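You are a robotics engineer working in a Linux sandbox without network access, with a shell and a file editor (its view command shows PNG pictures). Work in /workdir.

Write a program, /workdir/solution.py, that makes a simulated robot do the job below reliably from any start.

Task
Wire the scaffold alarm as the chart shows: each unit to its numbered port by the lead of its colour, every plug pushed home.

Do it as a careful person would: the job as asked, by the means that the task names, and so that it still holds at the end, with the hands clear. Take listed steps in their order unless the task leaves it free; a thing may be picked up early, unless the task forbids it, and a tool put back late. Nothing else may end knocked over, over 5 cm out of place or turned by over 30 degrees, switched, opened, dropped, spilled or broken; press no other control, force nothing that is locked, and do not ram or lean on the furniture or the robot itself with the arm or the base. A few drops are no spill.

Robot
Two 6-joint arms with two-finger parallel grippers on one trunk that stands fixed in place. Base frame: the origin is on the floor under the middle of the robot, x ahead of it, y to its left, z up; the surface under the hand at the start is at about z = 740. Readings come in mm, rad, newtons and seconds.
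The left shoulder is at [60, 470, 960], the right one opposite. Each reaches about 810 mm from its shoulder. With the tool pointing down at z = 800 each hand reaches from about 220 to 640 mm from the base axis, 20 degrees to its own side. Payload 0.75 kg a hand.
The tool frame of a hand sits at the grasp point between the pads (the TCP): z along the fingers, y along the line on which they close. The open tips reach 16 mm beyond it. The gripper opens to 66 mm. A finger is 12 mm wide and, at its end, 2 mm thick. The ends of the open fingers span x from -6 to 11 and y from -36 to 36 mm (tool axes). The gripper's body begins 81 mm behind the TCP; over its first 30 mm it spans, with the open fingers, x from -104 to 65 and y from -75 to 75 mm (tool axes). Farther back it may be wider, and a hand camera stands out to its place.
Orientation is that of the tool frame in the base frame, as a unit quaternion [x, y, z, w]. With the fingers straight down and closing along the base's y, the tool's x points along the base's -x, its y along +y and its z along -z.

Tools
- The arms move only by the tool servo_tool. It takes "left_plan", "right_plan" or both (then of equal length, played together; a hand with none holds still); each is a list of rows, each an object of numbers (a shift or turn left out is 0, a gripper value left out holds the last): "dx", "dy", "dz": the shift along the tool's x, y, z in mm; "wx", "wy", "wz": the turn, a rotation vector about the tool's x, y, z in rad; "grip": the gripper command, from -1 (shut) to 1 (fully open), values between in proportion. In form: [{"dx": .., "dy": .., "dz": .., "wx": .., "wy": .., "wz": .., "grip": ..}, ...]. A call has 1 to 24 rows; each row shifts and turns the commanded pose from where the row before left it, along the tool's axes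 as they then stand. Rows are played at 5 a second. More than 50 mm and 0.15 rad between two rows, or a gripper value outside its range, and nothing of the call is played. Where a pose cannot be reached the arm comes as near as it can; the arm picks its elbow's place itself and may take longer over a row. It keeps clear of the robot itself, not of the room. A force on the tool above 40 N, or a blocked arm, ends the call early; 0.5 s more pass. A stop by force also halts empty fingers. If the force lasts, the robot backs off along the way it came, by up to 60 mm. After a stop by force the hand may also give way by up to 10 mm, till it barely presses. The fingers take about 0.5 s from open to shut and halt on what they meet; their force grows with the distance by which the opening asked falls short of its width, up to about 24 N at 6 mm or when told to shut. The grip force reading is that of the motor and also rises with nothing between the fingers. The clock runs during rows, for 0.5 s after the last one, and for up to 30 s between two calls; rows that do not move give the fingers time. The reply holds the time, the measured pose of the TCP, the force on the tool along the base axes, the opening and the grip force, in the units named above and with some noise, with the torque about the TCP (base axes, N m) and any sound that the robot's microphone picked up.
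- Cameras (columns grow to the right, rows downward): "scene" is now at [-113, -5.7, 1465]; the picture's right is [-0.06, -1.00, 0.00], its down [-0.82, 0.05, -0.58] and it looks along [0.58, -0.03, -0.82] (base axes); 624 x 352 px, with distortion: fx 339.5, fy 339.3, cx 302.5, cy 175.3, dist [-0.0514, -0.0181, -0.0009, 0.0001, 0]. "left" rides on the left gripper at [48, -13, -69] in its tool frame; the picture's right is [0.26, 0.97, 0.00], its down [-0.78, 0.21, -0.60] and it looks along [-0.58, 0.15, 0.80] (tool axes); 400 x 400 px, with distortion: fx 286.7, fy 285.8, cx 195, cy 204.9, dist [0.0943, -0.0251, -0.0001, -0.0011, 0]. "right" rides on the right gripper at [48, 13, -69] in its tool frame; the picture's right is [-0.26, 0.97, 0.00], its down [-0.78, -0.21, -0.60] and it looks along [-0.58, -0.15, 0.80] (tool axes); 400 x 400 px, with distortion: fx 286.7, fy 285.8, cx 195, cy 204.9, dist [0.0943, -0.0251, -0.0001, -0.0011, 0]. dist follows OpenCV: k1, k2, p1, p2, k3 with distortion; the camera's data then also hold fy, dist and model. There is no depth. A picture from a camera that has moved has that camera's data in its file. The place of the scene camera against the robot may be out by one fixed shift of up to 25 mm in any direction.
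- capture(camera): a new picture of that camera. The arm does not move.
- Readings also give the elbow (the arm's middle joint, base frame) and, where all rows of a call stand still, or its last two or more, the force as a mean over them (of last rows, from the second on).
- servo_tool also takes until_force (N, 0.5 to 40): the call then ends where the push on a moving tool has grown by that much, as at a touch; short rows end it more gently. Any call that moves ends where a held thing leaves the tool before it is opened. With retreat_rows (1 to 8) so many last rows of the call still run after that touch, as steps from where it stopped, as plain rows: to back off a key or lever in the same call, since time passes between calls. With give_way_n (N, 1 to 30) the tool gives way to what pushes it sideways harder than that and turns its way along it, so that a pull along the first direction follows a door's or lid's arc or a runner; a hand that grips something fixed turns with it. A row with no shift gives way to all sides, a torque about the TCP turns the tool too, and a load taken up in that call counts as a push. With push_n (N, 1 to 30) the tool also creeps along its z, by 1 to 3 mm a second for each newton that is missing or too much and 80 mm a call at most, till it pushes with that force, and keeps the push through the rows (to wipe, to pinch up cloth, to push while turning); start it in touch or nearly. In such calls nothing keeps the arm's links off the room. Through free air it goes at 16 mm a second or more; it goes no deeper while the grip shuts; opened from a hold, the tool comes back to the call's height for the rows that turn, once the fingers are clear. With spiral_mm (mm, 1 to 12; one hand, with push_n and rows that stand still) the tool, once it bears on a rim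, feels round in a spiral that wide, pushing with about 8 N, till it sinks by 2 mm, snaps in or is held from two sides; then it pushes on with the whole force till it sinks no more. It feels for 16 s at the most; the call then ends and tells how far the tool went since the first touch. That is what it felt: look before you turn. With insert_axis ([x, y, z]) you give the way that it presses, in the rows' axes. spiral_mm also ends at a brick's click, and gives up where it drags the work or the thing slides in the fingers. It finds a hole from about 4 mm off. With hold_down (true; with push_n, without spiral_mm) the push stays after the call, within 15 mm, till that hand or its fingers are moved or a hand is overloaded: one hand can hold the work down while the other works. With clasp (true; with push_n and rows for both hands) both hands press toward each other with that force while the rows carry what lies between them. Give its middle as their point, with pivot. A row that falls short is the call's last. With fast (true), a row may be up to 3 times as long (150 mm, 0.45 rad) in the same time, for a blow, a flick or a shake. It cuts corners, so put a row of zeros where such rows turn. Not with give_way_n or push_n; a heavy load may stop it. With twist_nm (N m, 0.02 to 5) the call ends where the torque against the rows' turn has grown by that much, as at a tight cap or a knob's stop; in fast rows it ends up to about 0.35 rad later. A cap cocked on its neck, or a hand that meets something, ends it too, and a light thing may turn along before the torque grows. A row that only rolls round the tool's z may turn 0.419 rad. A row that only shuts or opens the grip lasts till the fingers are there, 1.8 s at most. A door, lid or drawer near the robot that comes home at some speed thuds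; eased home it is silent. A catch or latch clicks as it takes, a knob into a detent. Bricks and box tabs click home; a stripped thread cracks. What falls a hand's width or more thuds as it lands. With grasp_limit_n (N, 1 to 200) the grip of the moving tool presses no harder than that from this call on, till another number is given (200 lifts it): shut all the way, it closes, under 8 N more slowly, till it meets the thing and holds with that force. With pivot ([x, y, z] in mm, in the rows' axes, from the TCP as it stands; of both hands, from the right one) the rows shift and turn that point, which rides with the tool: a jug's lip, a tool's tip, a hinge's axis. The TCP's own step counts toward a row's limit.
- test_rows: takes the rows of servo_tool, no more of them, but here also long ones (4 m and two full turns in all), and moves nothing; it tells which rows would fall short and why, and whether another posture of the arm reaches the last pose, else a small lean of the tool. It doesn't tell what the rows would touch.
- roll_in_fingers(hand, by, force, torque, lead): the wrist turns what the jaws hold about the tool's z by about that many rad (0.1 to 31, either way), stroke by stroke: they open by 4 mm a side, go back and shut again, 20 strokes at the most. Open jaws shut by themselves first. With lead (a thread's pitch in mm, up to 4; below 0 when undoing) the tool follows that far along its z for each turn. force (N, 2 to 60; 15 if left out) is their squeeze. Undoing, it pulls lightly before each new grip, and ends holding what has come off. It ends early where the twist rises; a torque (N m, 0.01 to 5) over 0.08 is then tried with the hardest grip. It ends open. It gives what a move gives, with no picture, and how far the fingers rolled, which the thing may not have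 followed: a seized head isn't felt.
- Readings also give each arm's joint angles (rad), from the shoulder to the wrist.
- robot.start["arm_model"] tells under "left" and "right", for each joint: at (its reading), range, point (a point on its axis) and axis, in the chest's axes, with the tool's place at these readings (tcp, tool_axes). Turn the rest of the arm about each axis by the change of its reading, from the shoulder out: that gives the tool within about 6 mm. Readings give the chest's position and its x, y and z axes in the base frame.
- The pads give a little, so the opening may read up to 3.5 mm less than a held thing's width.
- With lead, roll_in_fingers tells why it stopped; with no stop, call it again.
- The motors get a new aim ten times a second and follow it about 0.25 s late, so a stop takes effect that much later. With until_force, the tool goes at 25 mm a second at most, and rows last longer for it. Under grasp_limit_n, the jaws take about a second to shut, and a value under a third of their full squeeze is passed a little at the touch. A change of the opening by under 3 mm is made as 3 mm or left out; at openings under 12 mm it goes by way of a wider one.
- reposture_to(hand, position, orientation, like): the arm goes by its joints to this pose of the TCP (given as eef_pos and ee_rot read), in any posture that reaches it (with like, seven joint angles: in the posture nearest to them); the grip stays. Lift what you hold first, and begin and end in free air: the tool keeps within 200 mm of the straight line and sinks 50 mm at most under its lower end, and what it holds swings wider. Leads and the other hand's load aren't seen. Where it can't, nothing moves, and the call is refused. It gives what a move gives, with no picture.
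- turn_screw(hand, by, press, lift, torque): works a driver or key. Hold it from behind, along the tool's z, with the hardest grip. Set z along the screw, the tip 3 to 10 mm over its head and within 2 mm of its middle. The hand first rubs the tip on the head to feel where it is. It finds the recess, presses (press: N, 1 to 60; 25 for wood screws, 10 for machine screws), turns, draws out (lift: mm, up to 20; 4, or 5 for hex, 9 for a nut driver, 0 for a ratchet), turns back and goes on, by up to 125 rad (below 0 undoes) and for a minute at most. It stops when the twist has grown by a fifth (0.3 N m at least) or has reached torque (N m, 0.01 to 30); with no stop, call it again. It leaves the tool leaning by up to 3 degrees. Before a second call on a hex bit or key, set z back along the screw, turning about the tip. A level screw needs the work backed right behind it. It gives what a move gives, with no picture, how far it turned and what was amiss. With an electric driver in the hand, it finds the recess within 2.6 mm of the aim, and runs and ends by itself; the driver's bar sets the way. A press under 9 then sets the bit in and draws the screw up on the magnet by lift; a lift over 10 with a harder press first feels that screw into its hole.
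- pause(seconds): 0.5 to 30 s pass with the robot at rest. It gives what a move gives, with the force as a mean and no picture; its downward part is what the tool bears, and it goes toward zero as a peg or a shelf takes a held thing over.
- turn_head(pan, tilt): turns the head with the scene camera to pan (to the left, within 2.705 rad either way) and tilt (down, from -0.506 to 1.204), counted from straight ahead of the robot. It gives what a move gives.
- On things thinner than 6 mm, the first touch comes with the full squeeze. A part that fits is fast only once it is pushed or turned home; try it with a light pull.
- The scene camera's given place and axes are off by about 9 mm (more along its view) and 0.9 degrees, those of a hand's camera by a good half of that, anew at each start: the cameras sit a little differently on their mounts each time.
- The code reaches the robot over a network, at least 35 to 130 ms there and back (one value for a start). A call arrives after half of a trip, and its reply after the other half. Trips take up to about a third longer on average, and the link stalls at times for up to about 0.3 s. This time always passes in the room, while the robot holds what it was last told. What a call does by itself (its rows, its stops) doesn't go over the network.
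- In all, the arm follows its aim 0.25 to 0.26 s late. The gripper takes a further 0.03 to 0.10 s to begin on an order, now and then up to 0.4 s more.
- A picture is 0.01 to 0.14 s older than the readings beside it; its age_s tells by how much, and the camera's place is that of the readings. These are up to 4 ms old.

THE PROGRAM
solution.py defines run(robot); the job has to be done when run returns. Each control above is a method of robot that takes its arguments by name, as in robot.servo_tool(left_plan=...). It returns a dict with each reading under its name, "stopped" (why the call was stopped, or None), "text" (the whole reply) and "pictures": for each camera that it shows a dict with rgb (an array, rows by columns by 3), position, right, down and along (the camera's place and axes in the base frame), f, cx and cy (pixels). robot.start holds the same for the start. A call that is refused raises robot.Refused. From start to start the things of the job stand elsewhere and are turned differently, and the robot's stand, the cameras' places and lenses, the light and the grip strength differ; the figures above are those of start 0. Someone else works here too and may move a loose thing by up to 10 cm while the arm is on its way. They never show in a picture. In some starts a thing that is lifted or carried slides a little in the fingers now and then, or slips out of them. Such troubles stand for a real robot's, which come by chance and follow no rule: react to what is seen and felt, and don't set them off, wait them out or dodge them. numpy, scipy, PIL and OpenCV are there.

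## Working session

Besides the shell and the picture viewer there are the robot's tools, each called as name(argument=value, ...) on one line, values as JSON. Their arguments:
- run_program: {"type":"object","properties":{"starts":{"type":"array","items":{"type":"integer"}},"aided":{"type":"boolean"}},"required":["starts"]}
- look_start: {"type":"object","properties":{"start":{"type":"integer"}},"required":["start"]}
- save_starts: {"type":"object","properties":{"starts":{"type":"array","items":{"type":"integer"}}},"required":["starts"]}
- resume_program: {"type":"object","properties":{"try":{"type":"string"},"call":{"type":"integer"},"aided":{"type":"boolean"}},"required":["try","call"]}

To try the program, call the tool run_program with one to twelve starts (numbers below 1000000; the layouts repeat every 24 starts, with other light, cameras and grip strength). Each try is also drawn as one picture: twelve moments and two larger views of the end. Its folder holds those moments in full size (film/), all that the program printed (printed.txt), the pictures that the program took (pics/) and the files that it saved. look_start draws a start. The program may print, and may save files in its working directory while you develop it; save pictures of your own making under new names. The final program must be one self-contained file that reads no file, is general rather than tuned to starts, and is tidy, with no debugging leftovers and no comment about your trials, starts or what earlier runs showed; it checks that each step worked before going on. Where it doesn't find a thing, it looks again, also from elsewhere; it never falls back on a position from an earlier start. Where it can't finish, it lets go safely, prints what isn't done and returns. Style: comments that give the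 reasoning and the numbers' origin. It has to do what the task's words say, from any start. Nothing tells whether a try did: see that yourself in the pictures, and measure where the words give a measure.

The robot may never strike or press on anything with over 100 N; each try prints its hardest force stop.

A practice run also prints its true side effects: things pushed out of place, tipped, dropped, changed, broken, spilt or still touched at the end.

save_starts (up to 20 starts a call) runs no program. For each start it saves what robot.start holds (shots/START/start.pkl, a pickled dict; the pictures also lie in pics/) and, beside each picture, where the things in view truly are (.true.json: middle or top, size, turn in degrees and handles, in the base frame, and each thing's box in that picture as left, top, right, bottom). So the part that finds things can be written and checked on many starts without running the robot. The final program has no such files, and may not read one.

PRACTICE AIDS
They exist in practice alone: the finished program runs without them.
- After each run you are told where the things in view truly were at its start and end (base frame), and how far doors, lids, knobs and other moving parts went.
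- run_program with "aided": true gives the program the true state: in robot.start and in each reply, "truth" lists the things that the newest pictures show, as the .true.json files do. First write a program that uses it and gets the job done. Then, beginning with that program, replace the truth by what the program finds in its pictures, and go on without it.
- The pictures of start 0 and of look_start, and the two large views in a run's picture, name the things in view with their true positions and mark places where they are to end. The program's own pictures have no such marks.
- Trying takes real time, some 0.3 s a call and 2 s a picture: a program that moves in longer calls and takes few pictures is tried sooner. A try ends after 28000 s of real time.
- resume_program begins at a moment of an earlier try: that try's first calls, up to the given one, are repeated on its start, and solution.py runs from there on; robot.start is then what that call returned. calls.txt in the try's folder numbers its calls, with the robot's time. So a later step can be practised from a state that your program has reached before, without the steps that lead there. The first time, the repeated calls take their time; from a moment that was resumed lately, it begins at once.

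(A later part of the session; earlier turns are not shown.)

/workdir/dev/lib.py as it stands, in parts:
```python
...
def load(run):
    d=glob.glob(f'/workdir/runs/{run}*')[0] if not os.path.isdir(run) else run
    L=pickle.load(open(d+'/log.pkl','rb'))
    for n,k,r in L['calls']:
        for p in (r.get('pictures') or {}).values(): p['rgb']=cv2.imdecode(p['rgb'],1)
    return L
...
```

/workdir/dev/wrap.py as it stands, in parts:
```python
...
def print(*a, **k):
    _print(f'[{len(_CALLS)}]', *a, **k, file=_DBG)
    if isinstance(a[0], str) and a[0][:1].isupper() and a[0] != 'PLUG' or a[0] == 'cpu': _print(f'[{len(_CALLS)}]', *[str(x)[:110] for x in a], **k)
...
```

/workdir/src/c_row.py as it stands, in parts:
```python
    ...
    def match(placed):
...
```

run_program(starts=[145,163,162,166,146,150])

```text
start 145: the program ran to its end; ended at 944 s after 613 calls; force stops 5, the hardest at 40 N; side effects: none; picture: runs/016_start145/film.png
truly, at the start (base frame, mm): red lead middle [428.0, 275.0, 743.0]; red plug middle [428.0, 456.0, 746.0], turned -44.0 degrees; red plug middle [427.0, 93.0, 746.0], turned -42.0 degrees; white lead middle [324.0, 248.0, 743.0]; white plug middle [314.0, 429.0, 746.0], turned -41.0 degrees; white plug middle [335.0, 66.0, 746.0], turned -45.0 degrees; orange lead middle [502.0, 241.0, 743.0]; orange plug middle [511.0, 423.0, 746.0], turned -48.0 degrees; orange plug middle [493.0, 60.0, 746.0], turned -48.0 degrees; blue lead middle [386.0, 303.0, 743.0]; blue plug middle [395.0, 484.0, 746.0], turned -47.0 degrees; blue plug middle [378.0, 121.0, 746.0], turned -49.0 degrees; green lead middle [393.0, -181.0, 743.0]; green plug middle [399.0, 1.0, 746.0], turned -47.0 degrees; green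 plug middle [387.0, -363.0, 746.0], turned -50.0 degrees; purple lead middle [521.0, -203.0, 743.0]
truly, at the end (base frame, mm): red lead middle [466.0, 300.0, 756.0]; red plug middle [537.0, 435.0, 776.0], turned 91.0 degrees; red plug middle [536.0, 176.0, 775.0], turned 161.0 degrees; white lead middle [467.0, 234.0, 767.0]; white plug middle [537.0, 370.0, 776.0], turned 90.0 degrees; white plug middle [537.0, 104.0, 776.0], turned 95.0 degrees; orange lead middle [457.0, 216.0, 760.0]; orange plug middle [537.0, 305.0, 776.0], turned 90.0 degrees; orange plug middle [537.0, 140.0, 776.0], turned 115.0 degrees; blue lead middle [450.0, 129.0, 764.0]; blue plug middle [537.0, 240.0, 776.0], turned 88.0 degrees; blue plug middle [537.0, 32.0, 776.0], turned 90.0 degrees; green lead middle [453.0, -41.0, 759.0]; green plug middle [537.0, 68.0, 776.0], turned -94.0 degrees; green plug middle [537.0, -140.0, 776.0], turned -94.0 degrees; purple lead middle [449.0, -128.0, 757.0]
[360] Trying again: stopped in row 5 (left hand): the force on the tool passed its limit at 40 N (the readings are from after the 
[361] Letting go where the hand is: stopped in row 5 (left hand): the force on the tool passed its limit at 40 N (the readings are from after the 
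[553] The plug in port 4 is not home.
[566] Trying again: stopped in row 5 (left hand): the force on the tool passed its limit at 40 N (the readings are from after the 
[567] Letting go where the hand is: stopped in row 5 (left hand): the force on the tool passed its limit at 40 N (the readings are from after the 
[613] All sixteen plugs are home.
[613] cpu 61 pics 91

start 163: the program ran to its end; ended at 1198 s after 714 calls; force stops 3, the hardest at 40 N; side effects: none; picture: runs/016_start163/film.png
truly, at the start (base frame, mm): red lead middle [441.0, 281.0, 743.0]; red plug middle [431.0, 462.0, 746.0], turned -41.0 degrees; red plug middle [452.0, 99.0, 746.0], turned -39.0 degrees; white lead middle [340.0, 256.0, 743.0]; white plug middle [336.0, 438.0, 746.0], turned -43.0 degrees; white plug middle [345.0, 75.0, 746.0], turned -46.0 degrees; orange lead middle [505.0, 347.0, 744.0]; orange plug middle [501.0, 527.0, 746.0], turned -58.0 degrees; orange plug middle [502.0, 166.0, 747.0], turned -90.0 degrees; blue lead middle [497.0, 269.0, 744.0]; blue plug middle [501.0, 449.0, 747.0], turned -80.0 degrees; blue plug middle [491.0, 89.0, 746.0], turned -47.0 degrees; green lead middle [426.0, -256.0, 756.0]; green plug middle [403.0, -75.0, 746.0], turned 8.0 degrees; green plug middle [443.0, -438.0, 748.0], turned -171.0 degrees; purple lead middle [526.0, -227.0, 743.0]
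truly, at the end (base frame, mm): red lead middle [467.0, 302.0, 757.0]; red plug middle [537.0, 435.0, 776.0], turned 88.0 degrees; red plug middle [537.0, 176.0, 776.0], turned -139.0 degrees; white lead middle [464.0, 234.0, 773.0]; white plug middle [537.0, 370.0, 776.0], turned 90.0 degrees; white plug middle [537.0, 104.0, 776.0], turned -135.0 degrees; orange lead middle [472.0, 193.0, 761.0]; orange plug middle [536.0, 304.0, 776.0], turned 89.0 degrees; orange plug middle [537.0, 140.0, 776.0], turned 160.0 degrees; blue lead middle [454.0, 134.0, 756.0]; blue plug middle [537.0, 240.0, 776.0], turned 82.0 degrees; blue plug middle [537.0, 32.0, 776.0], turned 92.0 degrees; green lead middle [450.0, -61.0, 757.0]; green plug middle [455.0, 107.0, 757.0], turned -76.0 degrees; green plug middle [536.0, -140.0, 776.0], turned 92.0 degrees; purple lead middle [456.0, -131.0, 762.0]
[387] Trying again: the green plug sits badly in the fingers
[570] Trying again: the green plug is no longer where it was
[576] Trying again: the green plug is no longer where it was
[582] Trying again: the green plug is no longer where it was
[646] Trying again: the green plug is no longer where it was
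[714] Not done: green into port 4
[714] cpu 98 pics 110

start 162: the program ran to its end; ended at 1672 s after 919 calls; force stops 7, the hardest at 40 N; side effects: none; picture: runs/016_start162/film.png
truly, at the start (base frame, mm): red lead middle [335.0, 146.0, 743.0]; red plug middle [329.0, 327.0, 746.0], turned -42.0 degrees; red plug middle [341.0, -36.0, 746.0], turned -40.0 degrees; white lead middle [230.0, 203.0, 743.0]; white plug middle [270.0, 382.0, 746.0], turned 93.0 degrees; white plug middle [254.0, 18.0, 746.0], turned 107.0 degrees; orange lead middle [407.0, 123.0, 743.0]; orange plug middle [415.0, 304.0, 746.0], turned -47.0 degrees; orange plug middle [399.0, -59.0, 746.0], turned -48.0 degrees; blue lead middle [251.0, 100.0, 743.0]; blue plug middle [280.0, 280.0, 746.0], turned -52.0 degrees; blue plug middle [223.0, -79.0, 746.0], turned -55.0 degrees; green lead middle [297.0, -347.0, 743.0]; green plug middle [293.0, -166.0, 746.0], turned -132.0 degrees; green plug middle [301.0, -529.0, 746.0], turned -47.0 degrees; purple lead middle [400.0, -340.0, 743.0]
truly, at the end (base frame, mm): red lead middle [366.0, 151.0, 760.0]; red plug middle [437.0, 285.0, 776.0], turned 91.0 degrees; red plug middle [437.0, 26.0, 776.0], turned 166.0 degrees; white lead middle [356.0, 85.0, 761.0]; white plug middle [437.0, 220.0, 776.0], turned 96.0 degrees; white plug middle [437.0, -46.0, 776.0], turned 90.0 degrees; orange lead middle [372.0, 61.0, 788.0]; orange plug middle [437.0, 155.0, 776.0], turned 87.0 degrees; orange plug middle [437.0, -10.0, 776.0], turned 91.0 degrees; blue lead middle [278.0, 45.0, 756.0]; blue plug middle [437.0, 90.0, 776.0], turned -107.0 degrees; green lead middle [354.0, -197.0, 759.0];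 green plug middle [437.0, -82.0, 776.0], turned 67.0 degrees; green plug middle [437.0, -290.0, 776.0], turned 91.0 degrees; purple lead middle [366.0, -293.0, 769.0]; purple plug middle [436.0, -190.0, 776.0], turned -87.0 degrees
[117] Trying again: the purple plug sits badly in the fingers
[486] Trying again: the fingers didn't close on the blue plug
[599] Trying again: no blue plug is to be seen
[616] Trying again: stopped in row 1 (right hand): the force on the tool passed its limit at 40 N (the readings are from after the
[653] Trying again: the fingers didn't close on the blue plug
[700] Trying again: stopped in row 5 (right hand): the force on the tool passed its limit at 40 N (the readings are from after the
[785] Trying again: stopped in row 5 (right hand): the force on the tool passed its limit at 40 N (the readings are from after the
[786] Letting go where the hand is: stopped in row 5 (right hand): the force on the tool passed its limit at 40 N (the readings are from after the
[790] Trying again: the yellow plug can't be taken where it lies
[790] Trying again: the yellow plug can't be taken where it lies
[790] Trying again: the yellow plug can't be taken where it lies
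[790] Trying again: the yellow plug can't be taken where it lies
[790] Trying again: the yellow plug can't be taken where it lies
[902] Trying again: no blue plug is to be seen
[905] Trying again: the yellow plug is no longer where it was
[907] Trying again: the yellow plug can't be taken where it lies
[907] Trying again: the yellow plug can't be taken where it lies
[907] Trying again: the yellow plug can't be taken where it lies
[907] Trying again: the yellow plug can't be taken where it lies
[907] Trying again: the yellow plug can't be taken where it lies
[919] Not done: blue into port 5, yellow into port 6
[919] cpu 116 pics 191

start 166: the program ran to its end; ended at 872 s after 503 calls; force stops 4, the hardest at 40 N; side effects: none; picture: runs/016_start166/film.png
truly, at the start (base frame, mm): red lead middle [373.0, 376.0, 743.0]; red plug middle [415.0, 553.0, 746.0], turned -51.0 degrees; red plug middle [331.0, 199.0, 746.0], turned -56.0 degrees; white lead middle [246.0, 351.0, 743.0]; white plug middle [262.0, 532.0, 746.0], turned -50.0 degrees; white plug middle [230.0, 170.0, 746.0], turned -53.0 degrees; orange lead middle [406.0, 309.0, 743.0]; orange plug middle [423.0, 490.0, 746.0], turned -43.0 degrees; orange plug middle [389.0, 128.0, 746.0], turned -51.0 degrees; blue lead middle [296.0, 393.0, 743.0]; blue plug middle [320.0, 573.0, 746.0], turned -51.0 degrees; blue plug middle [273.0, 213.0, 746.0], turned -54.0 degrees; green lead middle [302.0, -162.0, 743.0]; green plug middle [307.0, 19.0, 746.0], turned -44.0 degrees; green plug middle [303.0, -342.0, 746.0], turned -51.0 degrees; purple lead middle [377.0, -126.0, 743.0]
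truly, at the end (base frame, mm): red lead middle [273.0, 326.0, 748.0]; red plug middle [368.0, 464.0, 746.0], turned -109.0 degrees; red plug middle [314.0, 200.0, 749.0], turned -18.0 degrees; white lead middle [245.0, 351.0, 743.0]; white plug middle [262.0, 532.0, 746.0], turned -48.0 degrees; white plug middle [229.0, 170.0, 746.0], turned -28.0 degrees; orange lead middle [359.0, 294.0, 752.0]; orange plug middle [411.0, 452.0, 746.0], turned -23.0 degrees; orange plug middle [437.0, 190.0, 776.0], turned -93.0 degrees; blue lead middle [293.0, 394.0, 743.0]; blue plug middle [320.0, 573.0, 746.0], turned -51.0 degrees; blue plug middle [273.0, 213.0, 746.0], turned -137.0 degrees; green lead middle [302.0, -162.0, 743.0]; green plug middle [307.0, 19.0, 746.0], turned -48.0 degrees; green plug middle [303.0, -342.0, 746.0], turned -54.0 degrees; purple lead middle [349.0, -84.0, 759.0]
nd
[403] Another view is needed: no clear way for the left hand
[407] Another view is needed: the left hand did not get where it was sent
[407] Another view is needed: no clear way for the left hand
[413] Another view is needed: the left hand did not get where it was sent
[413] Another view is needed: no clear way for the left hand
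[418] Another view is needed: the left hand did not get where it was sent
[424] Another view is needed: the left hand did not get where it was sent
[427] Another view is needed: the left hand did not get where it was sent
[431] Another view is needed: the left hand did not get where it was sent
[434] Another view is needed: the left hand did not get where it was sent
[434] Another view is needed: no clear way for the left hand
[438] Another view is needed: the left hand did not get where it was sent
[442] Another view is needed: the left hand did not get where it was sent
[446] Another view is needed: the left hand did not get where it was sent
[450] Another view is needed: the left hand did not get where it was sent
[450] Another view is needed: no clear way for the left hand
[454] Another view is needed: the left hand did not get where it was sent
[457] Another view is needed: the left hand did not get where it was sent
[457] Another view is needed: no clear way for the left hand
[461] Another view is needed: the left hand did not get where it was sent
[465] Another view is needed: the left hand did not get where it was sent
[465] Another view is needed: no clear way for the left hand
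[468] Another view is needed: the left hand did not get where it was sent
[471] Another view is needed: the left hand did not get where it was sent
[476] Another view is needed: the left hand did not get where it was sent
[480] Another view is needed: the left hand did not get where it was sent
[484] Another view is needed: the left hand did not get where it was sent
[487] Another view is needed: the left hand did not get where it was sent
[490] Another view is needed: the left hand did not get where it was sent
[493] Another view is needed: the left hand did not get where it was sent
[496] Another view is needed: the left hand did not get where it was sent
[499] Another view is needed: the left hand did not get where it was sent
[502] The hand could not be put away: the left hand did not get where it was sent
[502] Not done: red into BATTERY, red into port 1, orange into BEACON, white into SIREN, white into port 3, green in
[502] cpu 84 pics 45

start 146: the program ran to its end; ended at 839 s after 575 calls; force stops 0; side effects: none; picture: runs/016_start146/film.png
truly, at the start (base frame, mm): red lead middle [345.0, 204.0, 743.0]; red plug middle [337.0, 385.0, 746.0], turned -41.0 degrees; red plug middle [353.0, 22.0, 746.0], turned -40.0 degrees; white lead middle [386.0, 289.0, 745.0]; white plug middle [360.0, 469.0, 746.0], turned 100.0 degrees; white plug middle [408.0, 109.0, 746.0], turned -84.0 degrees; orange lead middle [395.0, 122.0, 743.0]; orange plug middle [372.0, 297.0, 746.0], turned 75.0 degrees; orange plug middle [412.0, -64.0, 746.0], turned 49.0 degrees; blue lead middle [275.0, 220.0, 743.0]; blue plug middle [287.0, 401.0, 746.0], turned -48.0 degrees; blue plug middle [263.0, 39.0, 746.0], turned -50.0 degrees; green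 lead middle [281.0, -209.0, 743.0]; green plug middle [270.0, -27.0, 746.0], turned 3.0 degrees; green plug middle [275.0, -391.0, 746.0], turned -10.0 degrees; purple lead middle [381.0, -284.0, 743.0]
truly, at the end (base frame, mm): red lead middle [364.0, 197.0, 761.0]; red plug middle [436.0, 335.0, 776.0], turned 91.0 degrees; red plug middle [437.0, 76.0, 776.0], turned -169.0 degrees; white lead middle [364.0, 150.0, 758.0]; white plug middle [437.0, 270.0, 776.0], turned -91.0 degrees; white plug middle [437.0, 4.0, 776.0], turned -90.0 degrees; orange lead middle [354.0, 126.0, 763.0]; orange plug middle [437.0, 205.0, 776.0], turned 83.0 degrees; orange plug middle [436.0, 40.0, 775.0], turned -174.0 degrees; blue lead middle [352.0, 32.0, 762.0]; blue plug middle [437.0, 140.0, 776.0], turned 89.0 degrees; blue plug middle [437.0, -68.0, 776.0], turned 92.0 degrees; green lead middle [352.0, -141.0, 766.0]; green plug middle [437.0, -32.0, 776.0], turned -78.0 degrees; green plug middle [437.0, -240.0, 776.0], turned 90.0 degrees; purple lead middle [347.0, -224.0, 757.0]
[575] All sixteen plugs are home.
[575] cpu 55 pics 81

start 150: the program ran to its end; ended at 1220 s after 816 calls; force stops 16, the hardest at 40 N; side effects: none; picture: runs/016_start150/film.png
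truly, at the start (base frame, mm): red lead middle [394.0, 257.0, 743.0]; red plug middle [434.0, 435.0, 746.0], turned -42.0 degrees; red plug middle [393.0, 74.0, 746.0], turned 25.0 degrees; white lead middle [286.0, 141.0, 743.0]; white plug middle [301.0, 322.0, 746.0], turned -49.0 degrees; white plug middle [272.0, -40.0, 746.0], turned -52.0 degrees; orange lead middle [434.0, 154.0, 743.0]; orange plug middle [420.0, 335.0, 746.0], turned -48.0 degrees; orange plug middle [448.0, -27.0, 746.0], turned -41.0 degrees; blue lead middle [436.0, 173.0, 744.0]; blue plug middle [460.0, 354.0, 746.0], turned -17.0 degrees; blue plug middle [401.0, -5.0, 746.0], turned -73.0 degrees; green lead middle [353.0, -272.0, 743.0]; green plug middle [354.0, -90.0, 746.0], turned -45.0 degrees; green plug middle [352.0, -454.0, 746.0], turned -48.0 degrees; purple lead middle [466.0, -309.0, 743.0]
truly, at the end (base frame, mm): red lead middle [414.0, 206.0, 759.0]; red plug middle [487.0, 335.0, 776.0], turned 89.0 degrees; red plug middle [487.0, 76.0, 776.0], turned 154.0 degrees; white lead middle [416.0, 133.0, 772.0]; white plug middle [486.0, 270.0, 776.0], turned 96.0 degrees; white plug middle [487.0, 4.0, 775.0], turned 97.0 degrees; orange lead middle [401.0, 108.0, 764.0]; orange plug middle [487.0, 205.0, 776.0], turned 88.0 degrees; orange plug middle [487.0, 40.0, 776.0], turned 92.0 degrees; blue lead middle [409.0, 56.0, 776.0]; blue plug middle [487.0, 140.0, 776.0], turned -102.0 degrees; blue plug middle [486.0, -68.0, 775.0], turned -87.0 degrees; green lead middle [405.0, -144.0, 761.0]; green plug middle [487.0, -31.0, 776.0], turned 91.0 degrees; green plug middle [487.0, -240.0, 776.0], turned 93.0 degrees; purple lead middle [425.0, -240.0, 766.0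]
[385] Trying again: stopped in row 6 (right hand): the force on the tool passed its limit at 40 N (the readings are from after the
[386] Letting go where the hand is: stopped in row 5 (right hand): the force on the tool passed its limit at 40 N (the readings are from after the
[567] The plug in port 4 is not home.
[579] Trying again: stopped in row 5 (right hand): the force on the tool passed its limit at 40 N (the readings are from after the
[580] Letting go where the hand is: stopped in row 4 (right hand): the force on the tool passed its limit at 40 N (the readings are from after the
[594] Trying again: stopped in row 5 (right hand): the force on the tool passed its limit at 40 N (the readings are from after the
[595] Letting go where the hand is: stopped in row 5 (right hand): the force on the tool passed its limit at 40 N (the readings are from after the
[611] Trying again: stopped in row 5 (right hand): the force on the tool passed its limit at 40 N (the readings are from after the
[612] Letting go where the hand is: stopped in row 5 (right hand): the force on the tool passed its limit at 40 N (the readings are from after the
[630] Trying again: stopped in row 5 (right hand): the force on the tool passed its limit at 40 N (the readings are from after the
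[664] Trying again: stopped in row 4 (right hand): the force on the tool passed its limit at 40 N (the readings are from after the
[665] Letting go where the hand is: stopped in row 5 (right hand): the force on the tool passed its limit at 40 N (the readings are from after the
[679] Trying again: stopped in row 5 (right hand): the force on the tool passed its limit at 40 N (the readings are from after the
[711] Trying again: stopped in row 7 (right hand): the force on the tool passed its limit at 40 N (the readings are from after the
[712] Letting go where the hand is: stopped in row 5 (right hand): the force on the tool passed its limit at 40 N (the readings are from after the
[735] The plug in port 4 is not home.
[768] Trying again: stopped in row 5 (right hand): the force on the tool passed its limit at 40 N (the readings are from after the
[816] All sixteen plugs are home.
[816] cpu 81 pics 131
```

```bash
cd /workdir
grep -v -e "  down [83] " -e "  down -1" -e "push [2467] " -e "Another view" -e search runs/016_start166/dbg.txt | cut -c1-210 | tail -42
```

```text
[379] Trying again: no clear way for the left hand
[379] PLUG green MOTION [-147. -443.    7.] -91 0.74 right cost 0.59 yaw, tilt, roll [-91.  28.   0.] rest None
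[383] Trying again: the left hand did not get where it was sent
[383] PLUG blue port 5 [-177.  109.    7.] -98 0.83 left cost 0.81 yaw, tilt, roll [-98.  28.   0.] rest None
[383] Trying again: no clear way for the left hand
[383] PLUG yellow port 6 [-179. -103.    6.] 88 0.83 right cost 1.15 yaw, tilt, roll [88. 24.  8.] rest None
[387] Trying again: the left hand did not get where it was sent
[387] PLUG white SIREN [-190.  426.    6.] 86 0.77 left cost 1.88 yaw, tilt, roll [86. 28.  8.] rest None
[387] Trying again: no clear way for the left hand
[387] PLUG red port 1 [-135.  105.    6.] -27 0.94 left cost 1.57 yaw, tilt, roll [-27.  24.  16.] rest None
[387] Trying again: no clear way for the left hand
[387] PLUG green port 4 [-142.  -79.    6.] 87 0.89 left cost 1.25 yaw, tilt, roll [87. 20. -8.] rest None
[387] Trying again: no clear way for the left hand
[387] PLUG blue KEYPAD [-133.  478.    6.] 87 0.84 left cost 0.83 yaw, tilt, roll [87. 28.  8.] rest None
[387] Trying again: no clear way for the left hand
[387] PLUG yellow GATE [-191. -466.    7.] -92 0.74 right cost 0.71 yaw, tilt, roll [-92.  20.  -8.] rest None
[391] Trying again: the left hand did not get where it was sent
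[391] PLUG white port 3 [-221.   65.    7.] -99 0.74 left cost 2.47 yaw, tilt, roll [-99.  24. -24.] rest None
[391] Trying again: no clear way for the left hand
[391] PLUG red BATTERY [-81. 364.   6.] 47 1.0 left cost 1.12 yaw, tilt, roll [47. 24.  8.] rest None
[391] Trying again: no clear way for the left hand
[391] PLUG green MOTION [-147. -443.    7.] -91 0.74 right cost 0.58 yaw, tilt, roll [-91.  36.   0.] rest None
[395] Trying again: the left hand did not get where it was sent
[395] PLUG blue port 5 [-177.  109.    7.] -98 0.83 left cost 0.67 yaw, tilt, roll [-98.  36.   0.] rest None
[395] Trying again: no clear way for the left hand
[395] PLUG yellow port 6 [-179. -103.    6.] 88 0.83 right cost 1.49 yaw, tilt, roll [88. 24.  8.] rest None
[399] Trying again: the left hand did not get where it was sent
[399] PLUG white SIREN [-190.  426.    6.] 86 0.77 left cost 1.6 yaw, tilt, roll [86. 32. 16.] rest None
[399] Trying again: no clear way for the left hand
[399] PLUG red port 1 [-135.  105.    6.] -27 0.94 left cost 1.52 yaw, tilt, roll [-27.  28.   8.] rest None
[399] Trying again: no clear way for the left hand
[399] PLUG green port 4 [-142.  -79.    6.] 87 0.89 left cost 1.55 yaw, tilt, roll [87. 24. -8.] rest None
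[399] Trying again: no clear way for the left hand
[399] PLUG blue KEYPAD [-133.  478.    6.] 87 0.84 left cost 0.72 yaw, tilt, roll [87. 24.  0.] rest None
[399] Trying again: no clear way for the left hand
[399] PLUG yellow GATE [-191. -466.    7.] -92 0.74 right cost 0.84 yaw, tilt, roll [-92.  24.   0.] rest None
[403] Trying again: the left hand did not get where it was sent
[403] PLUG white port 3 [-221.   65.    7.] -99 0.74 left cost 2.45 yaw, tilt, roll [-99.  32. -24.] rest None
[403] Trying again: no clear way for the left hand
[502] The hand could not be put away: the left hand did not get where it was sent
[502] Not done: red into BATTERY, red into port 1, orange into BEACON, white into SIREN, white into port 3, green into MOTION, green into port 4, blue into KEYPAD, blue into port 5, yellow into GATE, yellow int
[502] cpu 84 pics 45
```

```bash
cd /workdir && cat dev/t7.py
```

```text
exec(open('dev/lib.py').read())
L=load(sys.argv[1]);arm=sys.argv[2]
for i in eval(sys.argv[3]):
    n,k,r=L['calls'][i-1]
    if n in('capture','test_rows'): print(i,n);continue
    print(i,n,round(r['t'],1),np.array(r[arm+'_eef_pos']),'F',np.array(r[arm+'_contact_force']),round(np.linalg.norm(r[arm+'_contact_force'])),'T',np.array(r[arm+'_ft_torque']),r[arm+'_gripper_width'],r[arm+'_finger_force'],np.array(r[arm+'_joint angles']),(r['stopped'] or '')[:30],'snap'*('snap' in r['text']))
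```

```bash
cd /workdir && grep -v -e "  down [83] " -e "  down -1" -e "push [2467] " -e "Another view" -e search runs/016_start166/dbg.txt | cut -c1-170 | awk -F'[][]' '$2>175 && $2<290' | head -40
```

```text
[176]    push 5 7 [ 2.2 -3.6  4.4] [-17.   4.   5.]  
[176]    missed [32. 12.]
[179]    held 11.7 pin [0.  0.  0.4] pitch 1 0.79 grip [ 0.4 -0.4  5.5]
[182]    near (0, 2) [ 0.6 -1.3  6.9]
[185]    near (0, 2) [-1.1 -1.6  3.9]
[188]    near (0, 2) [-1.8 -0.3  3.3]
[191]    push 5 7 [4.4 0.2 1.4] [-5. -1. -2.]  
[194]    push 8 24 [7.  0.6 0.9] [-26.   3.  -2.]  
[194]    jammed [31. 12.]
[202]    held 11.7 pin [ 0.3  0.  -1.3] pitch -4 0.78 grip [-0.3 -0.4  5.4]
[205]    near (0, 2) [-2.  -1.   2.1]
[208]    push 5 7 [4.9 0.1 1.8] [-6. -2.  1.]  
[211]    push 8 24 [7.3 0.5 1.3] [-25.   1.   1.]  
[212]    push 9 30 [8.2 0.1 1.8] [ 4. -9.  2.]  stopped in row 1 (left hand): the force on the tool passed its limit a
[213]    push 9 38 [10.1  0.7  2.6] [-33.  -0.  -3.]  
[214]    push 9 46 [15.  -0.8  4.4] [ 4. -9.  2.]  stopped in row 1 (left hand): the force on the tool passed its limit a
[214]    jammed [35. 12.]
[217]    held 11.7 pin [-8.2 -0.1 -5. ] pitch -7 0.8 grip [ 6.8 -0.3  8.7]
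[217] Trying again: the red plug sits badly in the fingers
[219]    put down [-130.  124.    8.]
[221] PLUG black LAMP [-110. -361.    7.] -105 0.96 right cost 0.43 yaw, tilt, roll [-105.   20.    0.] rest None
[225]    seen [-110.2 -364.8    6.9] -92 0.65 [-0.01  0.07  1.  ]
[228]    above 17 [-1.4 -1.6 17. ]
[232]    width 12.0 F [-7. -4. 10.]
[235]    held 11.7 pin [ 0.3  0.2 -0.2] pitch 0 0.44 grip [-4.3 -0.2  2. ]
[238]    near (0, 0) [-4.   0.3 -1.2]
[241]    push 5 7 [ 4.   1.  -0.3] [-6.  2. -0.]  
[244]    push 9.0 15 [ 8.9  0.9 -0. ] [-9.  3. -4.]  
[244]    home [ 20. -12.]
[249] PLUG black port 8 [-120. -111.    6.] 81 0.62 right cost 0.34 yaw, tilt, roll [81. 20.  0.] rest None
[251]    seen [-119.  -109.9    6.4] 82 0.63 [-0.02 -0.    1.  ]
[254]    above 17 [ 0.7  1.  18.2]
[258]    down -4 [ 1.1 -1.1  1.3] 9
[260]    width 11.7 F [ 3.  4. -1.]
[263]    held 11.7 pin [-1.4 -0.  -0.6] pitch 0 0.4 grip [0.4 0.  3.4]
[266]    near (0, 0) [-3.2 -0.6 -0.4]
[269]    push 5 7 [ 4.6  0.4 -0.3] [-5.  4.  1.]  
[272]    push 9.0 15 [ 9.5  0.3 -0.7] [-10.   8.  -2.]  
[272]    home [20.  6.]
[275] PLUG orange BEACON [-31. 356.   7.] 57 0.8 left cost 4.75 yaw, tilt, roll [ 57.  36. -32.] rest None
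```

```bash
cd /workdir && grep -v -e "  down [83] " -e "  down -1" -e "push [2467] " -e "Another view" -e search runs/016_start166/dbg.txt | cut -c1-170 | awk -F'[][]' '($2>=275 && $2<300) || ($2>150 && $2<176)' | head -40; python3 dev/t7.py 016_start166 left 'range(273,290)' | cut -c1-220; python3 - <<'E'
import pickle
L=pickle.load(open('/workdir/runs/016_start166/log.pkl','rb'))
for i in range(274,284):
    n,k,r=L['calls'][i-1]
    if n!='capture': print(i,n,len(k.get('left_plan',[])),r['text'][:420].replace('\n',' | '))
E
```

```text
[152]    above 17 [ 1.3  7.3 28.5]
[153]    above 21 [-0.1  5.7 27.5]
[154]    above 17 [ 0.7  6.7 27.6]
[155]    above 21 [ 0.9  5.7 26.8]
[156]    above 17 [ 2.   6.2 27.3]
[160]    down -4 [2.1 7.4 3.3] 0
[161]    width 11.7 F [3. 0. 7.]
[164]    held 11.7 pin [-0.3  0.4  0.5] pitch 1 0.79 grip [ 0.4 -0.4  5.7]
[167]    near (0, 0) [ 2.  -2.1  7.5]
[170]    near (0, 0) [ 2.  -5.5  8.2]
[173]    near (0, 0) [ 0.2 -2.1  5.2]
[275] PLUG orange BEACON [-31. 356.   7.] 57 0.8 left cost 4.75 yaw, tilt, roll [ 57.  36. -32.] rest None
[279] Trying again: the left hand did not get where it was sent
[281] PLUG red BATTERY [-81. 364.   6.] 47 1.0 left cost 0.9 yaw, tilt, roll [47. 36.  0.] rest None
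[284] Trying again: the left hand did not get where it was sent
[284] PLUG green port 4 [-142.  -79.    6.] 87 0.89 left cost 0.84 yaw, tilt, roll [87. 20. -8.] rest None
[284] Trying again: no clear way for the left hand
[284] PLUG green port 4 [-142.  -79.    6.] 87 0.89 left cost 1.22 yaw, tilt, roll [87. 20. -8.] rest None
[284] Trying again: no clear way for the left hand
[284] PLUG blue port 5 [-177.  109.    7.] -98 0.83 left cost 0.58 yaw, tilt, roll [-98.  24.  -8.] rest None
[289] Trying again: the left hand did not get where it was sent
[289] PLUG blue port 5 [-177.  109.    7.] -98 0.83 left cost 0.74 yaw, tilt, roll [-98.  32.  -8.] rest None
[293] Trying again: the left hand did not get where it was sent
[293] PLUG yellow port 6 [-179. -103.    6.] 88 0.83 right cost 1.08 yaw, tilt, roll [88. 20.  0.] rest None
[297] Trying again: the left hand did not get where it was sent
[297] PLUG yellow GATE [-191. -466.    7.] -92 0.74 right cost 0.62 yaw, tilt, roll [-92.  24.  -8.] rest None
273 servo_tool 438.4 [ 310.2  401.1 1011.9] F [ 0.5 -0.4  0.6] 1 T [ 0.   -0.04  0.02] 19.8 0.0 [ 0.3  -0.33  0.    2.08 -0.05  1.37  0.23]  
274 servo_tool 440.0 [ 310.2  401.1 1011.9] F [-1.7  0.3  0.4] 2 T [-0.01  0.03 -0.01] 19.8 0.0 [ 0.3  -0.33  0.    2.08 -0.05  1.37  0.23]  
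275 servo_tool 442.4 [ 310.2  401.1 1011.9] F [-0.2  0.3 -0.2] 0 T [0.02 0.01 0.01] 19.8 0.1 [ 0.3  -0.33  0.    2.08 -0.05  1.37  0.23]  
276 servo_tool 447.9 [ 310.2  401.1 1011.8] F [-0.4  0.   0.3] 0 T [ 0.01 -0.01  0.02] 19.8 0.0 [ 0.3  -0.33  0.    2.08 -0.05  1.37  0.23]  
277 servo_tool 451.8 [326.8 419.1 855.4] F [0.3 2.7 3.2] 4 T [-0.18  0.13 -0.15] 35.9 0.1 [ 0.43 -0.2   0.    2.81 -1.86  0.35  3.05]  
278 servo_tool 452.6 [326.8 418.3 854.6] F [0.5 1.1 4.6] 5 T [-0.16  0.25 -0.17] 35.9 0.1 [ 0.44 -0.19  0.    2.81 -1.88  0.35  3.06]  
279 reposture_to 456.9 [324.5 417.9 850.8] F [ 1.3 -0.7 -1.3] 2 T [-0.2   0.16 -0.19] 35.9 0.0 [ 0.44 -0.18  0.    2.81  1.26 -0.35 -0.09]  
280 servo_tool 461.2 [414.  441.5 887.6] F [-9.1  0.  -1.1] 9 T [ 0.9  -0.39 -0.64] 65.8 0.1 [ 0.13  0.13  0.    2.02  3.03 -0.97 -1.5 ]  
281 capture
282 servo_tool 468.3 [ 448.4  516.1 1024.1] F [ 0.2 -0.5  3.9] 4 T [ 0.1  -0.15  0.25] 35.9 0.0 [ 0.39  0.1   0.    2.36  1.29 -1.39 -0.08]  
283 servo_tool 470.9 [462.7 389.3 983.3] F [0.5 0.  3.6] 4 T [ 0.03 -0.23  0.18] 35.9 0.1 [ 0.51  0.19  0.    2.53  0.71 -1.32  0.39]  
284 reposture_to 471.7 [462.6 389.1 982.2] F [ 0.  -0.3  1.8] 2 T [ 0.04 -0.28  0.01] 35.9 0.1 [ 0.51  0.19  0.    2.54  0.71 -1.31  0.39]  
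285 servo_tool 475.7 [ 348.7  271.1 1096.5] F [-5.2  2.2  4.7] 7 T [0.15 0.15 0.06] 35.9 0.1 [ 0.43  0.07  0.    2.68 -0.32 -1.83  1.48]  
286 servo_tool 481.1 [189.6 438.3 932.6] F [-6.2 -1.3 -1.2] 6 T [-0.01 -0.29  0.07] 35.9 0.0 [-0.04 -0.22  0.    2.4  -2.95 -1.57  3.06]  
287 servo_tool 482.1 [191.  451.9 937.8] F [-6.9 -1.8 -1.6] 7 T [-0.03 -0.31  0.1 ] 35.9 0.1 [-0.05 -0.19  0.    2.36 -3.02 -1.61  3.06]  
288 servo_tool 482.9 [195.5 448.  931.8] F [-2.1  0.1  3.7] 4 T [ 0.04  0.26 -0.08] 35.9 0.0 [-0.05 -0.17  0.    2.36 -3.   -1.58  3.03]  
289 reposture_to 483.8 [195.6 447.8 931.5] F [0.3 0.1 2.9] 3 T [-0.01  0.1   0.02] 35.9 0.0 [-0.05 -0.17  0.    2.36 -3.   -1.58  3.03]  
274 servo_tool 0 t: 440.0 | left_eef_pos: [310.2, 401.1, 1011.9] | left_ee_rot: [0.04, 0.999, 0.019, 0.02] | left_contact_force: [-1.7, 0.3, 0.4] | left_mean force: [-0.5, 0.14, 0.27] | left_ft_torque: [-0.01, 0.03, -0.01] | left_gripper_width: 19.8 | left_finger_force: 0.0 | left_joint angles: [0.305, -0.333, 0.0, 2.077, -0.049, 1.37, 0.234] | left_elbow: [19.9, 483.0, 1263.0] | right_eef_pos: [438.2, -31.2, 787.9] | right_ee_rot: [0.003, 0.985, 0.05, 0.
275 servo_tool 0 t: 442.4 | left_eef_pos: [310.2, 401.1, 1011.9] | left_ee_rot: [0.04, 0.999, 0.019, 0.02] | left_contact_force: [-0.2, 0.3, -0.2] | left_ft_torque: [0.02, 0.01, 0.01] | left_gripper_width: 19.8 | left_finger_force: 0.1 | left_joint angles: [0.305, -0.333, 0.0, 2.077, -0.049, 1.37, 0.234] | left_elbow: [19.9, 483.0, 1263.0] | right_eef_pos: [399.0, -32.8, 827.4] | right_ee_rot: [0.006, 0.984, 0.049, 0.171] | right_contact_force: [7.5, 11.5
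276 servo_tool 0 t: 447.9 | left_eef_pos: [310.2, 401.1, 1011.8] | left_ee_rot: [0.04, 0.999, 0.019, 0.02] | left_contact_force: [-0.4, 0.0, 0.3] | left_ft_torque: [0.01, -0.01, 0.02] | left_gripper_width: 19.8 | left_finger_force: 0.0 | left_joint angles: [0.305, -0.333, 0.0, 2.077, -0.049, 1.37, 0.234] | left_elbow: [19.9, 483.0, 1263.0] | right_eef_pos: [300.4, -403.6, 1013.1] | right_ee_rot: [-0.017, 1.0, 0.011, -0.011] | right_contact_force: [8.4, 2.
277 servo_tool 24 t: 451.8 | left_eef_pos: [326.8, 419.1, 855.4] | left_ee_rot: [-0.387, 0.855, -0.112, 0.328] | left_contact_force: [0.3, 2.7, 3.2] | left_ft_torque: [-0.18, 0.13, -0.15] | left_gripper_width: 35.9 | left_finger_force: 0.1 | left_joint angles: [0.431, -0.199, 0.0, 2.808, -1.862, 0.347, 3.049] | left_elbow: [59.0, 470.0, 1265.9] | left hand out of reach, approached as far as the arm can: row 15 (row 15: joint 6 at its end (1 is at the s
278 servo_tool 1 t: 452.6 | left_eef_pos: [326.8, 418.3, 854.6] | left_ee_rot: [-0.38, 0.857, -0.109, 0.33] | left_contact_force: [0.5, 1.1, 4.6] | left_ft_torque: [-0.16, 0.25, -0.17] | left_gripper_width: 35.9 | left_finger_force: 0.1 | left_joint angles: [0.436, -0.192, 0.0, 2.808, -1.878, 0.354, 3.056] | left_elbow: [61.0, 469.0, 1266.0] | left hand out of reach, approached as far as the arm can: row 1 (row 1: joint 6 at its end (1 is at the shoul
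279 reposture_to 0 t: 456.9 | left_eef_pos: [324.5, 417.9, 850.8] | left_ee_rot: [-0.379, 0.86, -0.107, 0.324] | left_contact_force: [1.3, -0.7, -1.3] | left_ft_torque: [-0.2, 0.16, -0.19] | left_gripper_width: 35.9 | left_finger_force: 0.0 | left_joint angles: [0.438, -0.182, 0.0, 2.81, 1.265, -0.349, -0.086] | left_elbow: [63.8, 468.1, 1266.0] | right_eef_pos: [298.8, -404.4, 1012.8] | right_ee_rot: [-0.017, 1.0, 0.01, -0.012] | right_contact_force: [6.1,
280 servo_tool 17 t: 461.2 | left_eef_pos: [414.0, 441.5, 887.6] | left_ee_rot: [-0.662, 0.748, 0.019, 0.044] | left_contact_force: [-9.1, 0.0, -1.1] | left_ft_torque: [0.9, -0.39, -0.64] | left_gripper_width: 65.8 | left_finger_force: 0.1 | left_joint angles: [0.131, 0.129, 0.0, 2.018, 3.032, -0.969, -1.501] | left_elbow: [156.8, 457.1, 1250.0] | right_eef_pos: [298.4, -404.6, 1012.9] | right_ee_rot: [-0.017, 1.0, 0.01, -0.012] | right_contact_force: [4.3
282 servo_tool 24 t: 468.3 | left_eef_pos: [448.4, 516.1, 1024.1] | left_ee_rot: [-0.453, 0.528, 0.105, 0.71] | left_contact_force: [0.2, -0.5, 3.9] | left_ft_torque: [0.1, -0.15, 0.25] | left_gripper_width: 35.9 | left_finger_force: 0.0 | left_joint angles: [0.386, 0.105, 0.0, 2.361, 1.293, -1.391, -0.084] | left_elbow: [144.0, 436.0, 1252.1] | right_eef_pos: [297.8, -405.0, 1013.3] | right_ee_rot: [-0.016, 1.0, 0.01, -0.012] | right_contact_force: [4.6, 
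283 servo_tool 10 t: 470.9 | left_eef_pos: [462.7, 389.3, 983.3] | left_ee_rot: [-0.277, 0.624, -0.175, 0.71] | left_contact_force: [0.5, 0.0, 3.6] | left_ft_torque: [0.03, -0.23, 0.18] | left_gripper_width: 35.9 | left_finger_force: 0.1 | left_joint angles: [0.51, 0.188, 0.0, 2.534, 0.71, -1.316, 0.391] | left_elbow: [160.0, 414.0, 1244.1] | right_eef_pos: [297.7, -405.0, 1013.4] | right_ee_rot: [-0.016, 1.0, 0.01, -0.012] | right_contact_force: [3.9, 2.1
```

```bash
cd /workdir && cat > dev/t24.py <<'E'
import pickle,sys,glob,re
for d in sorted(glob.glob(f'/workdir/runs/{sys.argv[1]}*')):
    L=pickle.load(open(d+'/log.pkl','rb'));n0=0
    for i,(n,k,r) in enumerate(L['calls']):
        if n in('capture','test_rows'):continue
        ex=[l for l in r['text'].split('\n') if not re.match(r'(t|left_|right_|chest|head|heard: snap)',l) or 'hand' in l]
        if 'heard' in r and r['heard'] not in(None,'snap'): ex.append('HEARD '+str(r['heard']))
        ex=[l for l in ex if 'passed its limit' not in l]
        if ex or n=='reposture_to':
            n0+=1
            if n0<(int(sys.argv[2]) if len(sys.argv)>2 else 8): print(d[-12:],i+1,n,' | '.join(ex)[:260])
E
python3 dev/t24.py 016
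```

```text
016_start145 1 servo_tool left joints allow a turn about the tool's z of: [3.316, -2.793]
016_start145 2 servo_tool right joints allow a turn about the tool's z of: [2.793, -3.316]
016_start145 5 servo_tool left joints allow a turn about the tool's z of: [3.316, -2.618]
016_start145 7 servo_tool left joints allow a turn about the tool's z of: [2.094, -3.84]
016_start145 9 servo_tool left joints allow a turn about the tool's z of: [3.491, -2.618]
016_start145 11 servo_tool left joints allow a turn about the tool's z of: [4.538, -1.396]
016_start145 13 servo_tool left joints allow a turn about the tool's z of: [4.189, -1.745]
016_start146 1 servo_tool left joints allow a turn about the tool's z of: [3.316, -2.793]
016_start146 2 servo_tool right joints allow a turn about the tool's z of: [2.793, -3.316]
016_start146 5 servo_tool right joints allow a turn about the tool's z of: [2.443, -3.665]
016_start146 7 servo_tool right joints allow a turn about the tool's z of: [3.665, -2.269]
016_start146 9 servo_tool right joints allow a turn about the tool's z of: [2.443, -3.491]
016_start146 11 servo_tool right joints allow a turn about the tool's z of: [1.222, -4.887]
016_start146 13 servo_tool right joints allow a turn about the tool's z of: [1.745, -4.363]
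016_start150 1 servo_tool left joints allow a turn about the tool's z of: [3.316, -2.793]
016_start150 2 servo_tool right joints allow a turn about the tool's z of: [2.793, -3.316]
016_start150 5 servo_tool right joints allow a turn about the tool's z of: [2.443, -3.665]
016_start150 7 servo_tool right joints allow a turn about the tool's z of: [3.665, -2.269]
016_start150 9 servo_tool right joints allow a turn about the tool's z of: [2.443, -3.491]
016_start150 11 servo_tool right joints allow a turn about the tool's z of: [1.222, -4.712]
016_start150 13 servo_tool right joints allow a turn about the tool's z of: [1.745, -4.189]
016_start162 1 servo_tool left joints allow a turn about the tool's z of: [3.316, -2.793]
016_start162 2 servo_tool right joints allow a turn about the tool's z of: [2.793, -3.316]
016_start162 5 servo_tool right joints allow a turn about the tool's z of: [2.443, -3.491]
016_start162 7 servo_tool right joints allow a turn about the tool's z of: [4.189, -1.92]
016_start162 9 servo_tool right joints allow a turn about the tool's z of: [2.618, -3.316]
016_start162 11 servo_tool right joints allow a turn about the tool's z of: [1.222, -4.712]
016_start162 13 servo_tool right joints allow a turn about the tool's z of: [1.92, -4.014]
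016_start163 1 servo_tool left joints allow a turn about the tool's z of: [3.316, -2.793]
016_start163 2 servo_tool right joints allow a turn about the tool's z of: [2.793, -3.316]
016_start163 5 servo_tool left joints allow a turn about the tool's z of: [3.491, -2.618]
016_start163 7 servo_tool left joints allow a turn about the tool's z of: [2.094, -3.84]
016_start163 9 servo_tool left joints allow a turn about the tool's z of: [3.316, -2.618]
016_start163 11 servo_tool left joints allow a turn about the tool's z of: [4.538, -1.396]
016_start163 13 servo_tool left joints allow a turn about the tool's z of: [4.189, -1.92]
016_start166 1 servo_tool left joints allow a turn about the tool's z of: [3.316, -2.793]
016_start166 2 servo_tool right joints allow a turn about the tool's z of: [2.793, -3.316]
016_start166 5 servo_tool left joints allow a turn about the tool's z of: [3.316, -2.618]
016_start166 7 servo_tool left joints allow a turn about the tool's z of: [1.745, -4.189]
016_start166 9 servo_tool left joints allow a turn about the tool's z of: [3.316, -2.793]
016_start166 11 servo_tool left joints allow a turn about the tool's z of: [4.712, -1.222]
016_start166 13 servo_tool left joints allow a turn about the tool's z of: [4.014, -1.92]
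```

```bash
cd /workdir && sed -i "s/if 'passed its limit' not in l\]/if 'passed its limit' not in l and 'joints allow' not in l]/" dev/t24.py && python3 dev/t24.py 016 9
```

```text
016_start145 204 servo_tool stops so far: 1, the hardest at 40 N
016_start145 205 servo_tool stops so far: 1, the hardest at 40 N
016_start145 206 servo_tool stops so far: 1, the hardest at 40 N
016_start145 207 servo_tool stops so far: 1, the hardest at 40 N
016_start145 209 servo_tool stops so far: 1, the hardest at 40 N
016_start145 211 servo_tool stops so far: 1, the hardest at 40 N
016_start145 213 servo_tool stops so far: 1, the hardest at 40 N
016_start145 214 servo_tool stops so far: 1, the hardest at 40 N
016_start146 488 servo_tool heard: pop | HEARD pop
016_start150 385 servo_tool stops so far: 1, the hardest at 40 N
016_start150 386 servo_tool stops so far: 2, the hardest at 40 N
016_start150 387 servo_tool stops so far: 2, the hardest at 40 N
016_start150 388 servo_tool stops so far: 2, the hardest at 40 N
016_start150 389 servo_tool stops so far: 2, the hardest at 40 N
016_start150 391 servo_tool stops so far: 2, the hardest at 40 N
016_start150 393 servo_tool stops so far: 2, the hardest at 40 N
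016_start150 395 servo_tool stops so far: 2, the hardest at 40 N
016_start162 616 servo_tool stops so far: 1, the hardest at 40 N
016_start162 617 servo_tool stops so far: 1, the hardest at 40 N
016_start162 618 servo_tool stops so far: 1, the hardest at 40 N
016_start162 619 servo_tool stops so far: 1, the hardest at 40 N
016_start162 620 servo_tool stops so far: 1, the hardest at 40 N
016_start162 621 servo_tool stops so far: 1, the hardest at 40 N
016_start162 623 servo_tool stops so far: 1, the hardest at 40 N
016_start162 625 servo_tool stops so far: 1, the hardest at 40 N
016_start163 69 servo_tool stops so far: 1, the hardest at 40 N
016_start163 70 servo_tool stops so far: 1, the hardest at 40 N
016_start163 71 servo_tool stops so far: 2, the hardest at 40 N
016_start163 72 servo_tool stops so far: 2, the hardest at 40 N
016_start163 73 servo_tool stops so far: 2, the hardest at 40 N
016_start163 74 servo_tool stops so far: 2, the hardest at 40 N
016_start163 75 servo_tool stops so far: 2, the hardest at 40 N
016_start163 77 servo_tool stops so far: 2, the hardest at 40 N
016_start166 79 servo_tool left hand out of reach, approached as far as the arm can: row 16 (row 16: joint 6 at its end (1 is at the shoulder); short by 6.0 mm and 0.035 rad)
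016_start166 86 servo_tool left hand out of reach, approached as far as the arm can: row 1 (row 1: the arm can't take that pose from this posture; short by 7.0 mm and 0.035 rad)
016_start166 87 reposture_to 
016_start166 141 servo_tool stops so far: 1, the hardest at 40 N
016_start166 142 servo_tool stops so far: 2, the hardest at 40 N
016_start166 143 servo_tool stops so far: 2, the hardest at 40 N
016_start166 144 servo_tool stops so far: 2, the hardest at 40 N
016_start166 145 servo_tool stops so far: 2, the hardest at 40 N
```

```bash
cd /workdir && sed -i "s/and 'joints allow' not in l\]/and 'joints allow' not in l and 'stops so far' not in l]/" dev/t24.py && python3 dev/t24.py 016 7; grep -v -e "  down [83] " -e "  down -1" -e "push [2467] " -e "Another view" -e search runs/016_start166/dbg.txt | cut -c1-150 | awk -F'[][]' '($2>=60 && $2<152)' | head -60
```

```text
016_start146 488 servo_tool heard: pop | HEARD pop
016_start150 630 servo_tool heard: pop | HEARD pop
016_start150 769 servo_tool heard: pop | HEARD pop
016_start166 79 servo_tool left hand out of reach, approached as far as the arm can: row 16 (row 16: joint 6 at its end (1 is at the shoulder); short by 6.0 mm and 0.035 rad)
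016_start166 86 servo_tool left hand out of reach, approached as far as the arm can: row 1 (row 1: the arm can't take that pose from this posture; short by 7.0 mm and 0.035 rad)
016_start166 87 reposture_to 
016_start166 277 servo_tool left hand out of reach, approached as far as the arm can: row 15 (row 15: joint 6 at its end (1 is at the shoulder); short by 10.0 mm and 0.07 rad)
016_start166 278 servo_tool left hand out of reach, approached as far as the arm can: row 1 (row 1: joint 6 at its end (1 is at the shoulder); short by 6.0 mm and 0.0 rad)
016_start166 279 reposture_to 
[60]    width 11.7 F [-6.  6.  7.]
[63]    held 12.0 pin [ 0.4  0.3 -0. ] pitch 0 0.78 grip [-1.  -0.3  2.8]
[66]    near (0, 0) [-2.2  0.2 -0.7]
[69]    push 5 7 [ 4.   0.4 -0.9] [-8.  0.  2.]  
[72]    push 8 24 [ 9.9  0.8 -0.8] [-16.  -4.  -4.] snap 
[73]    push 9.0 15 [10.4  0.4 -0.7] [-9. -6. -2.]  
[73]    home [21.  6.]
[78] PLUG orange BEACON [-33. 354.   9.] 59 0.9 left cost 4.07 yaw, tilt, roll [ 59.  32. -32.] rest None
[78] Trying again: no clear way for the left hand
[78] PLUG orange BEACON [-33. 354.   9.] 59 0.9 left cost 4.27 yaw, tilt, roll [ 59.  36. -32.] rest None
[80]    seen [-31.5 355.6   6.8] 57 0.8 [-0.01  0.06  1.  ]
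[81]    may not [ 28. -32.]
[82]    may not [ 32. -32.]
[83]    may not [ 36. -32.]
[84]    may not [ 40. -32.]
[85]    may not [ 24. -32.]
[85] PLUG orange BEACON [-31. 356.   7.] 57 0.8 left cost 6.23 yaw, tilt, roll [237.  20.  32.] rest [-125.    295.      8.93    4.19    0.35    0.  ]
[85] Trying again: no clear way for the left hand
[85] PLUG orange BEACON [-31. 356.   7.] 57 0.8 left cost 4.47 yaw, tilt, roll [ 57.  40. -32.] rest None
[85] Trying again: no clear way for the left hand
[85] PLUG orange BEACON [-31. 356.   7.] 57 0.8 left cost 4.19 yaw, tilt, roll [ 57.  32. -32.] rest None
[85] Trying again: no clear way for the left hand
[85] PLUG purple port 7 [-68. -44.   6.] 87 0.96 right cost 0.64 yaw, tilt, roll [87. 24. -8.] rest None
[87] Trying again: the left hand did not get where it was sent
[87] PLUG purple CAMERA [ -76. -405.    6.] -92 0.73 right cost 0.39 yaw, tilt, roll [-92.  24.   0.] rest None
[91]    seen [ -76.1 -408.     6.6] -92 0.81 [-0.03 -0.    1.  ]
[94]    above 17 [-2.  -0.6 17. ]
[98]    width 12.0 F [-5. -0. 17.]
[101]    held 11.7 pin [-0.9  0.2 -0.7] pitch 0 0.55 grip [-1.7 -0.2  2.7]
[104]    near (0, 0) [-2.2 -0.8 -0.5]
[107]    push 5 7 [ 3.4  0.7 -0.3] [-14.  -1.   2.]  
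[110]    push 8 24 [ 9.3  0.5 -0.3] [-21.   3.  -5.] snap 
[111]    push 9.0 15 [ 9.6  0.6 -0.2] [-15.   1.  -2.]  
[111]    home [21. -6.]
[116] PLUG purple port 7 [-50.  -7.   7.] 80 0.87 left cost 0.86 yaw, tilt, roll [80. 20. -8.] rest None
[119]    seen [-51.3  -8.9   6.7] 80 0.87 [-0.03  0.02  1.  ]
[122]    above 17 [ 0.   1.7 14.8]
[126]    down -4 [ 0.3 -0.1  0.1] 8
[127]    width 12.0 F [-8. 10. 10.]
[130]    held 11.7 pin [0.1 0.2 0.5] pitch 1 0.61 grip [-6.2 -0.2  2.8]
[133]    near (0, 0) [-2.6 -0.5  0.2]
[136]    push 5 7 [4.4 0.4 0.1] [-5. -3. -0.]  
[139]    push 8 24 [ 9.1  1.4 -0.2] [-17. -10.  -3.]  
[139]    jammed [19. -6.]
[141] Trying again: stopped in row 5 (left hand): the force on the tool passed its limit at 40 N (the readings are from after the stop); the commanded
[142] Letting go where the hand is: stopped in row 6 (left hand): the force on the tool passed its limit at 40 N (the readings are from after the stop
[146] PLUG red port 1 [-118.  103.    6.] -105 0.6 left cost 0.48 yaw, tilt, roll [-105.   32.    0.] rest None
[149]    seen [-119.6   95.8    6.4] -102 0.81 [-0.01 -0.01  1.  ]
```

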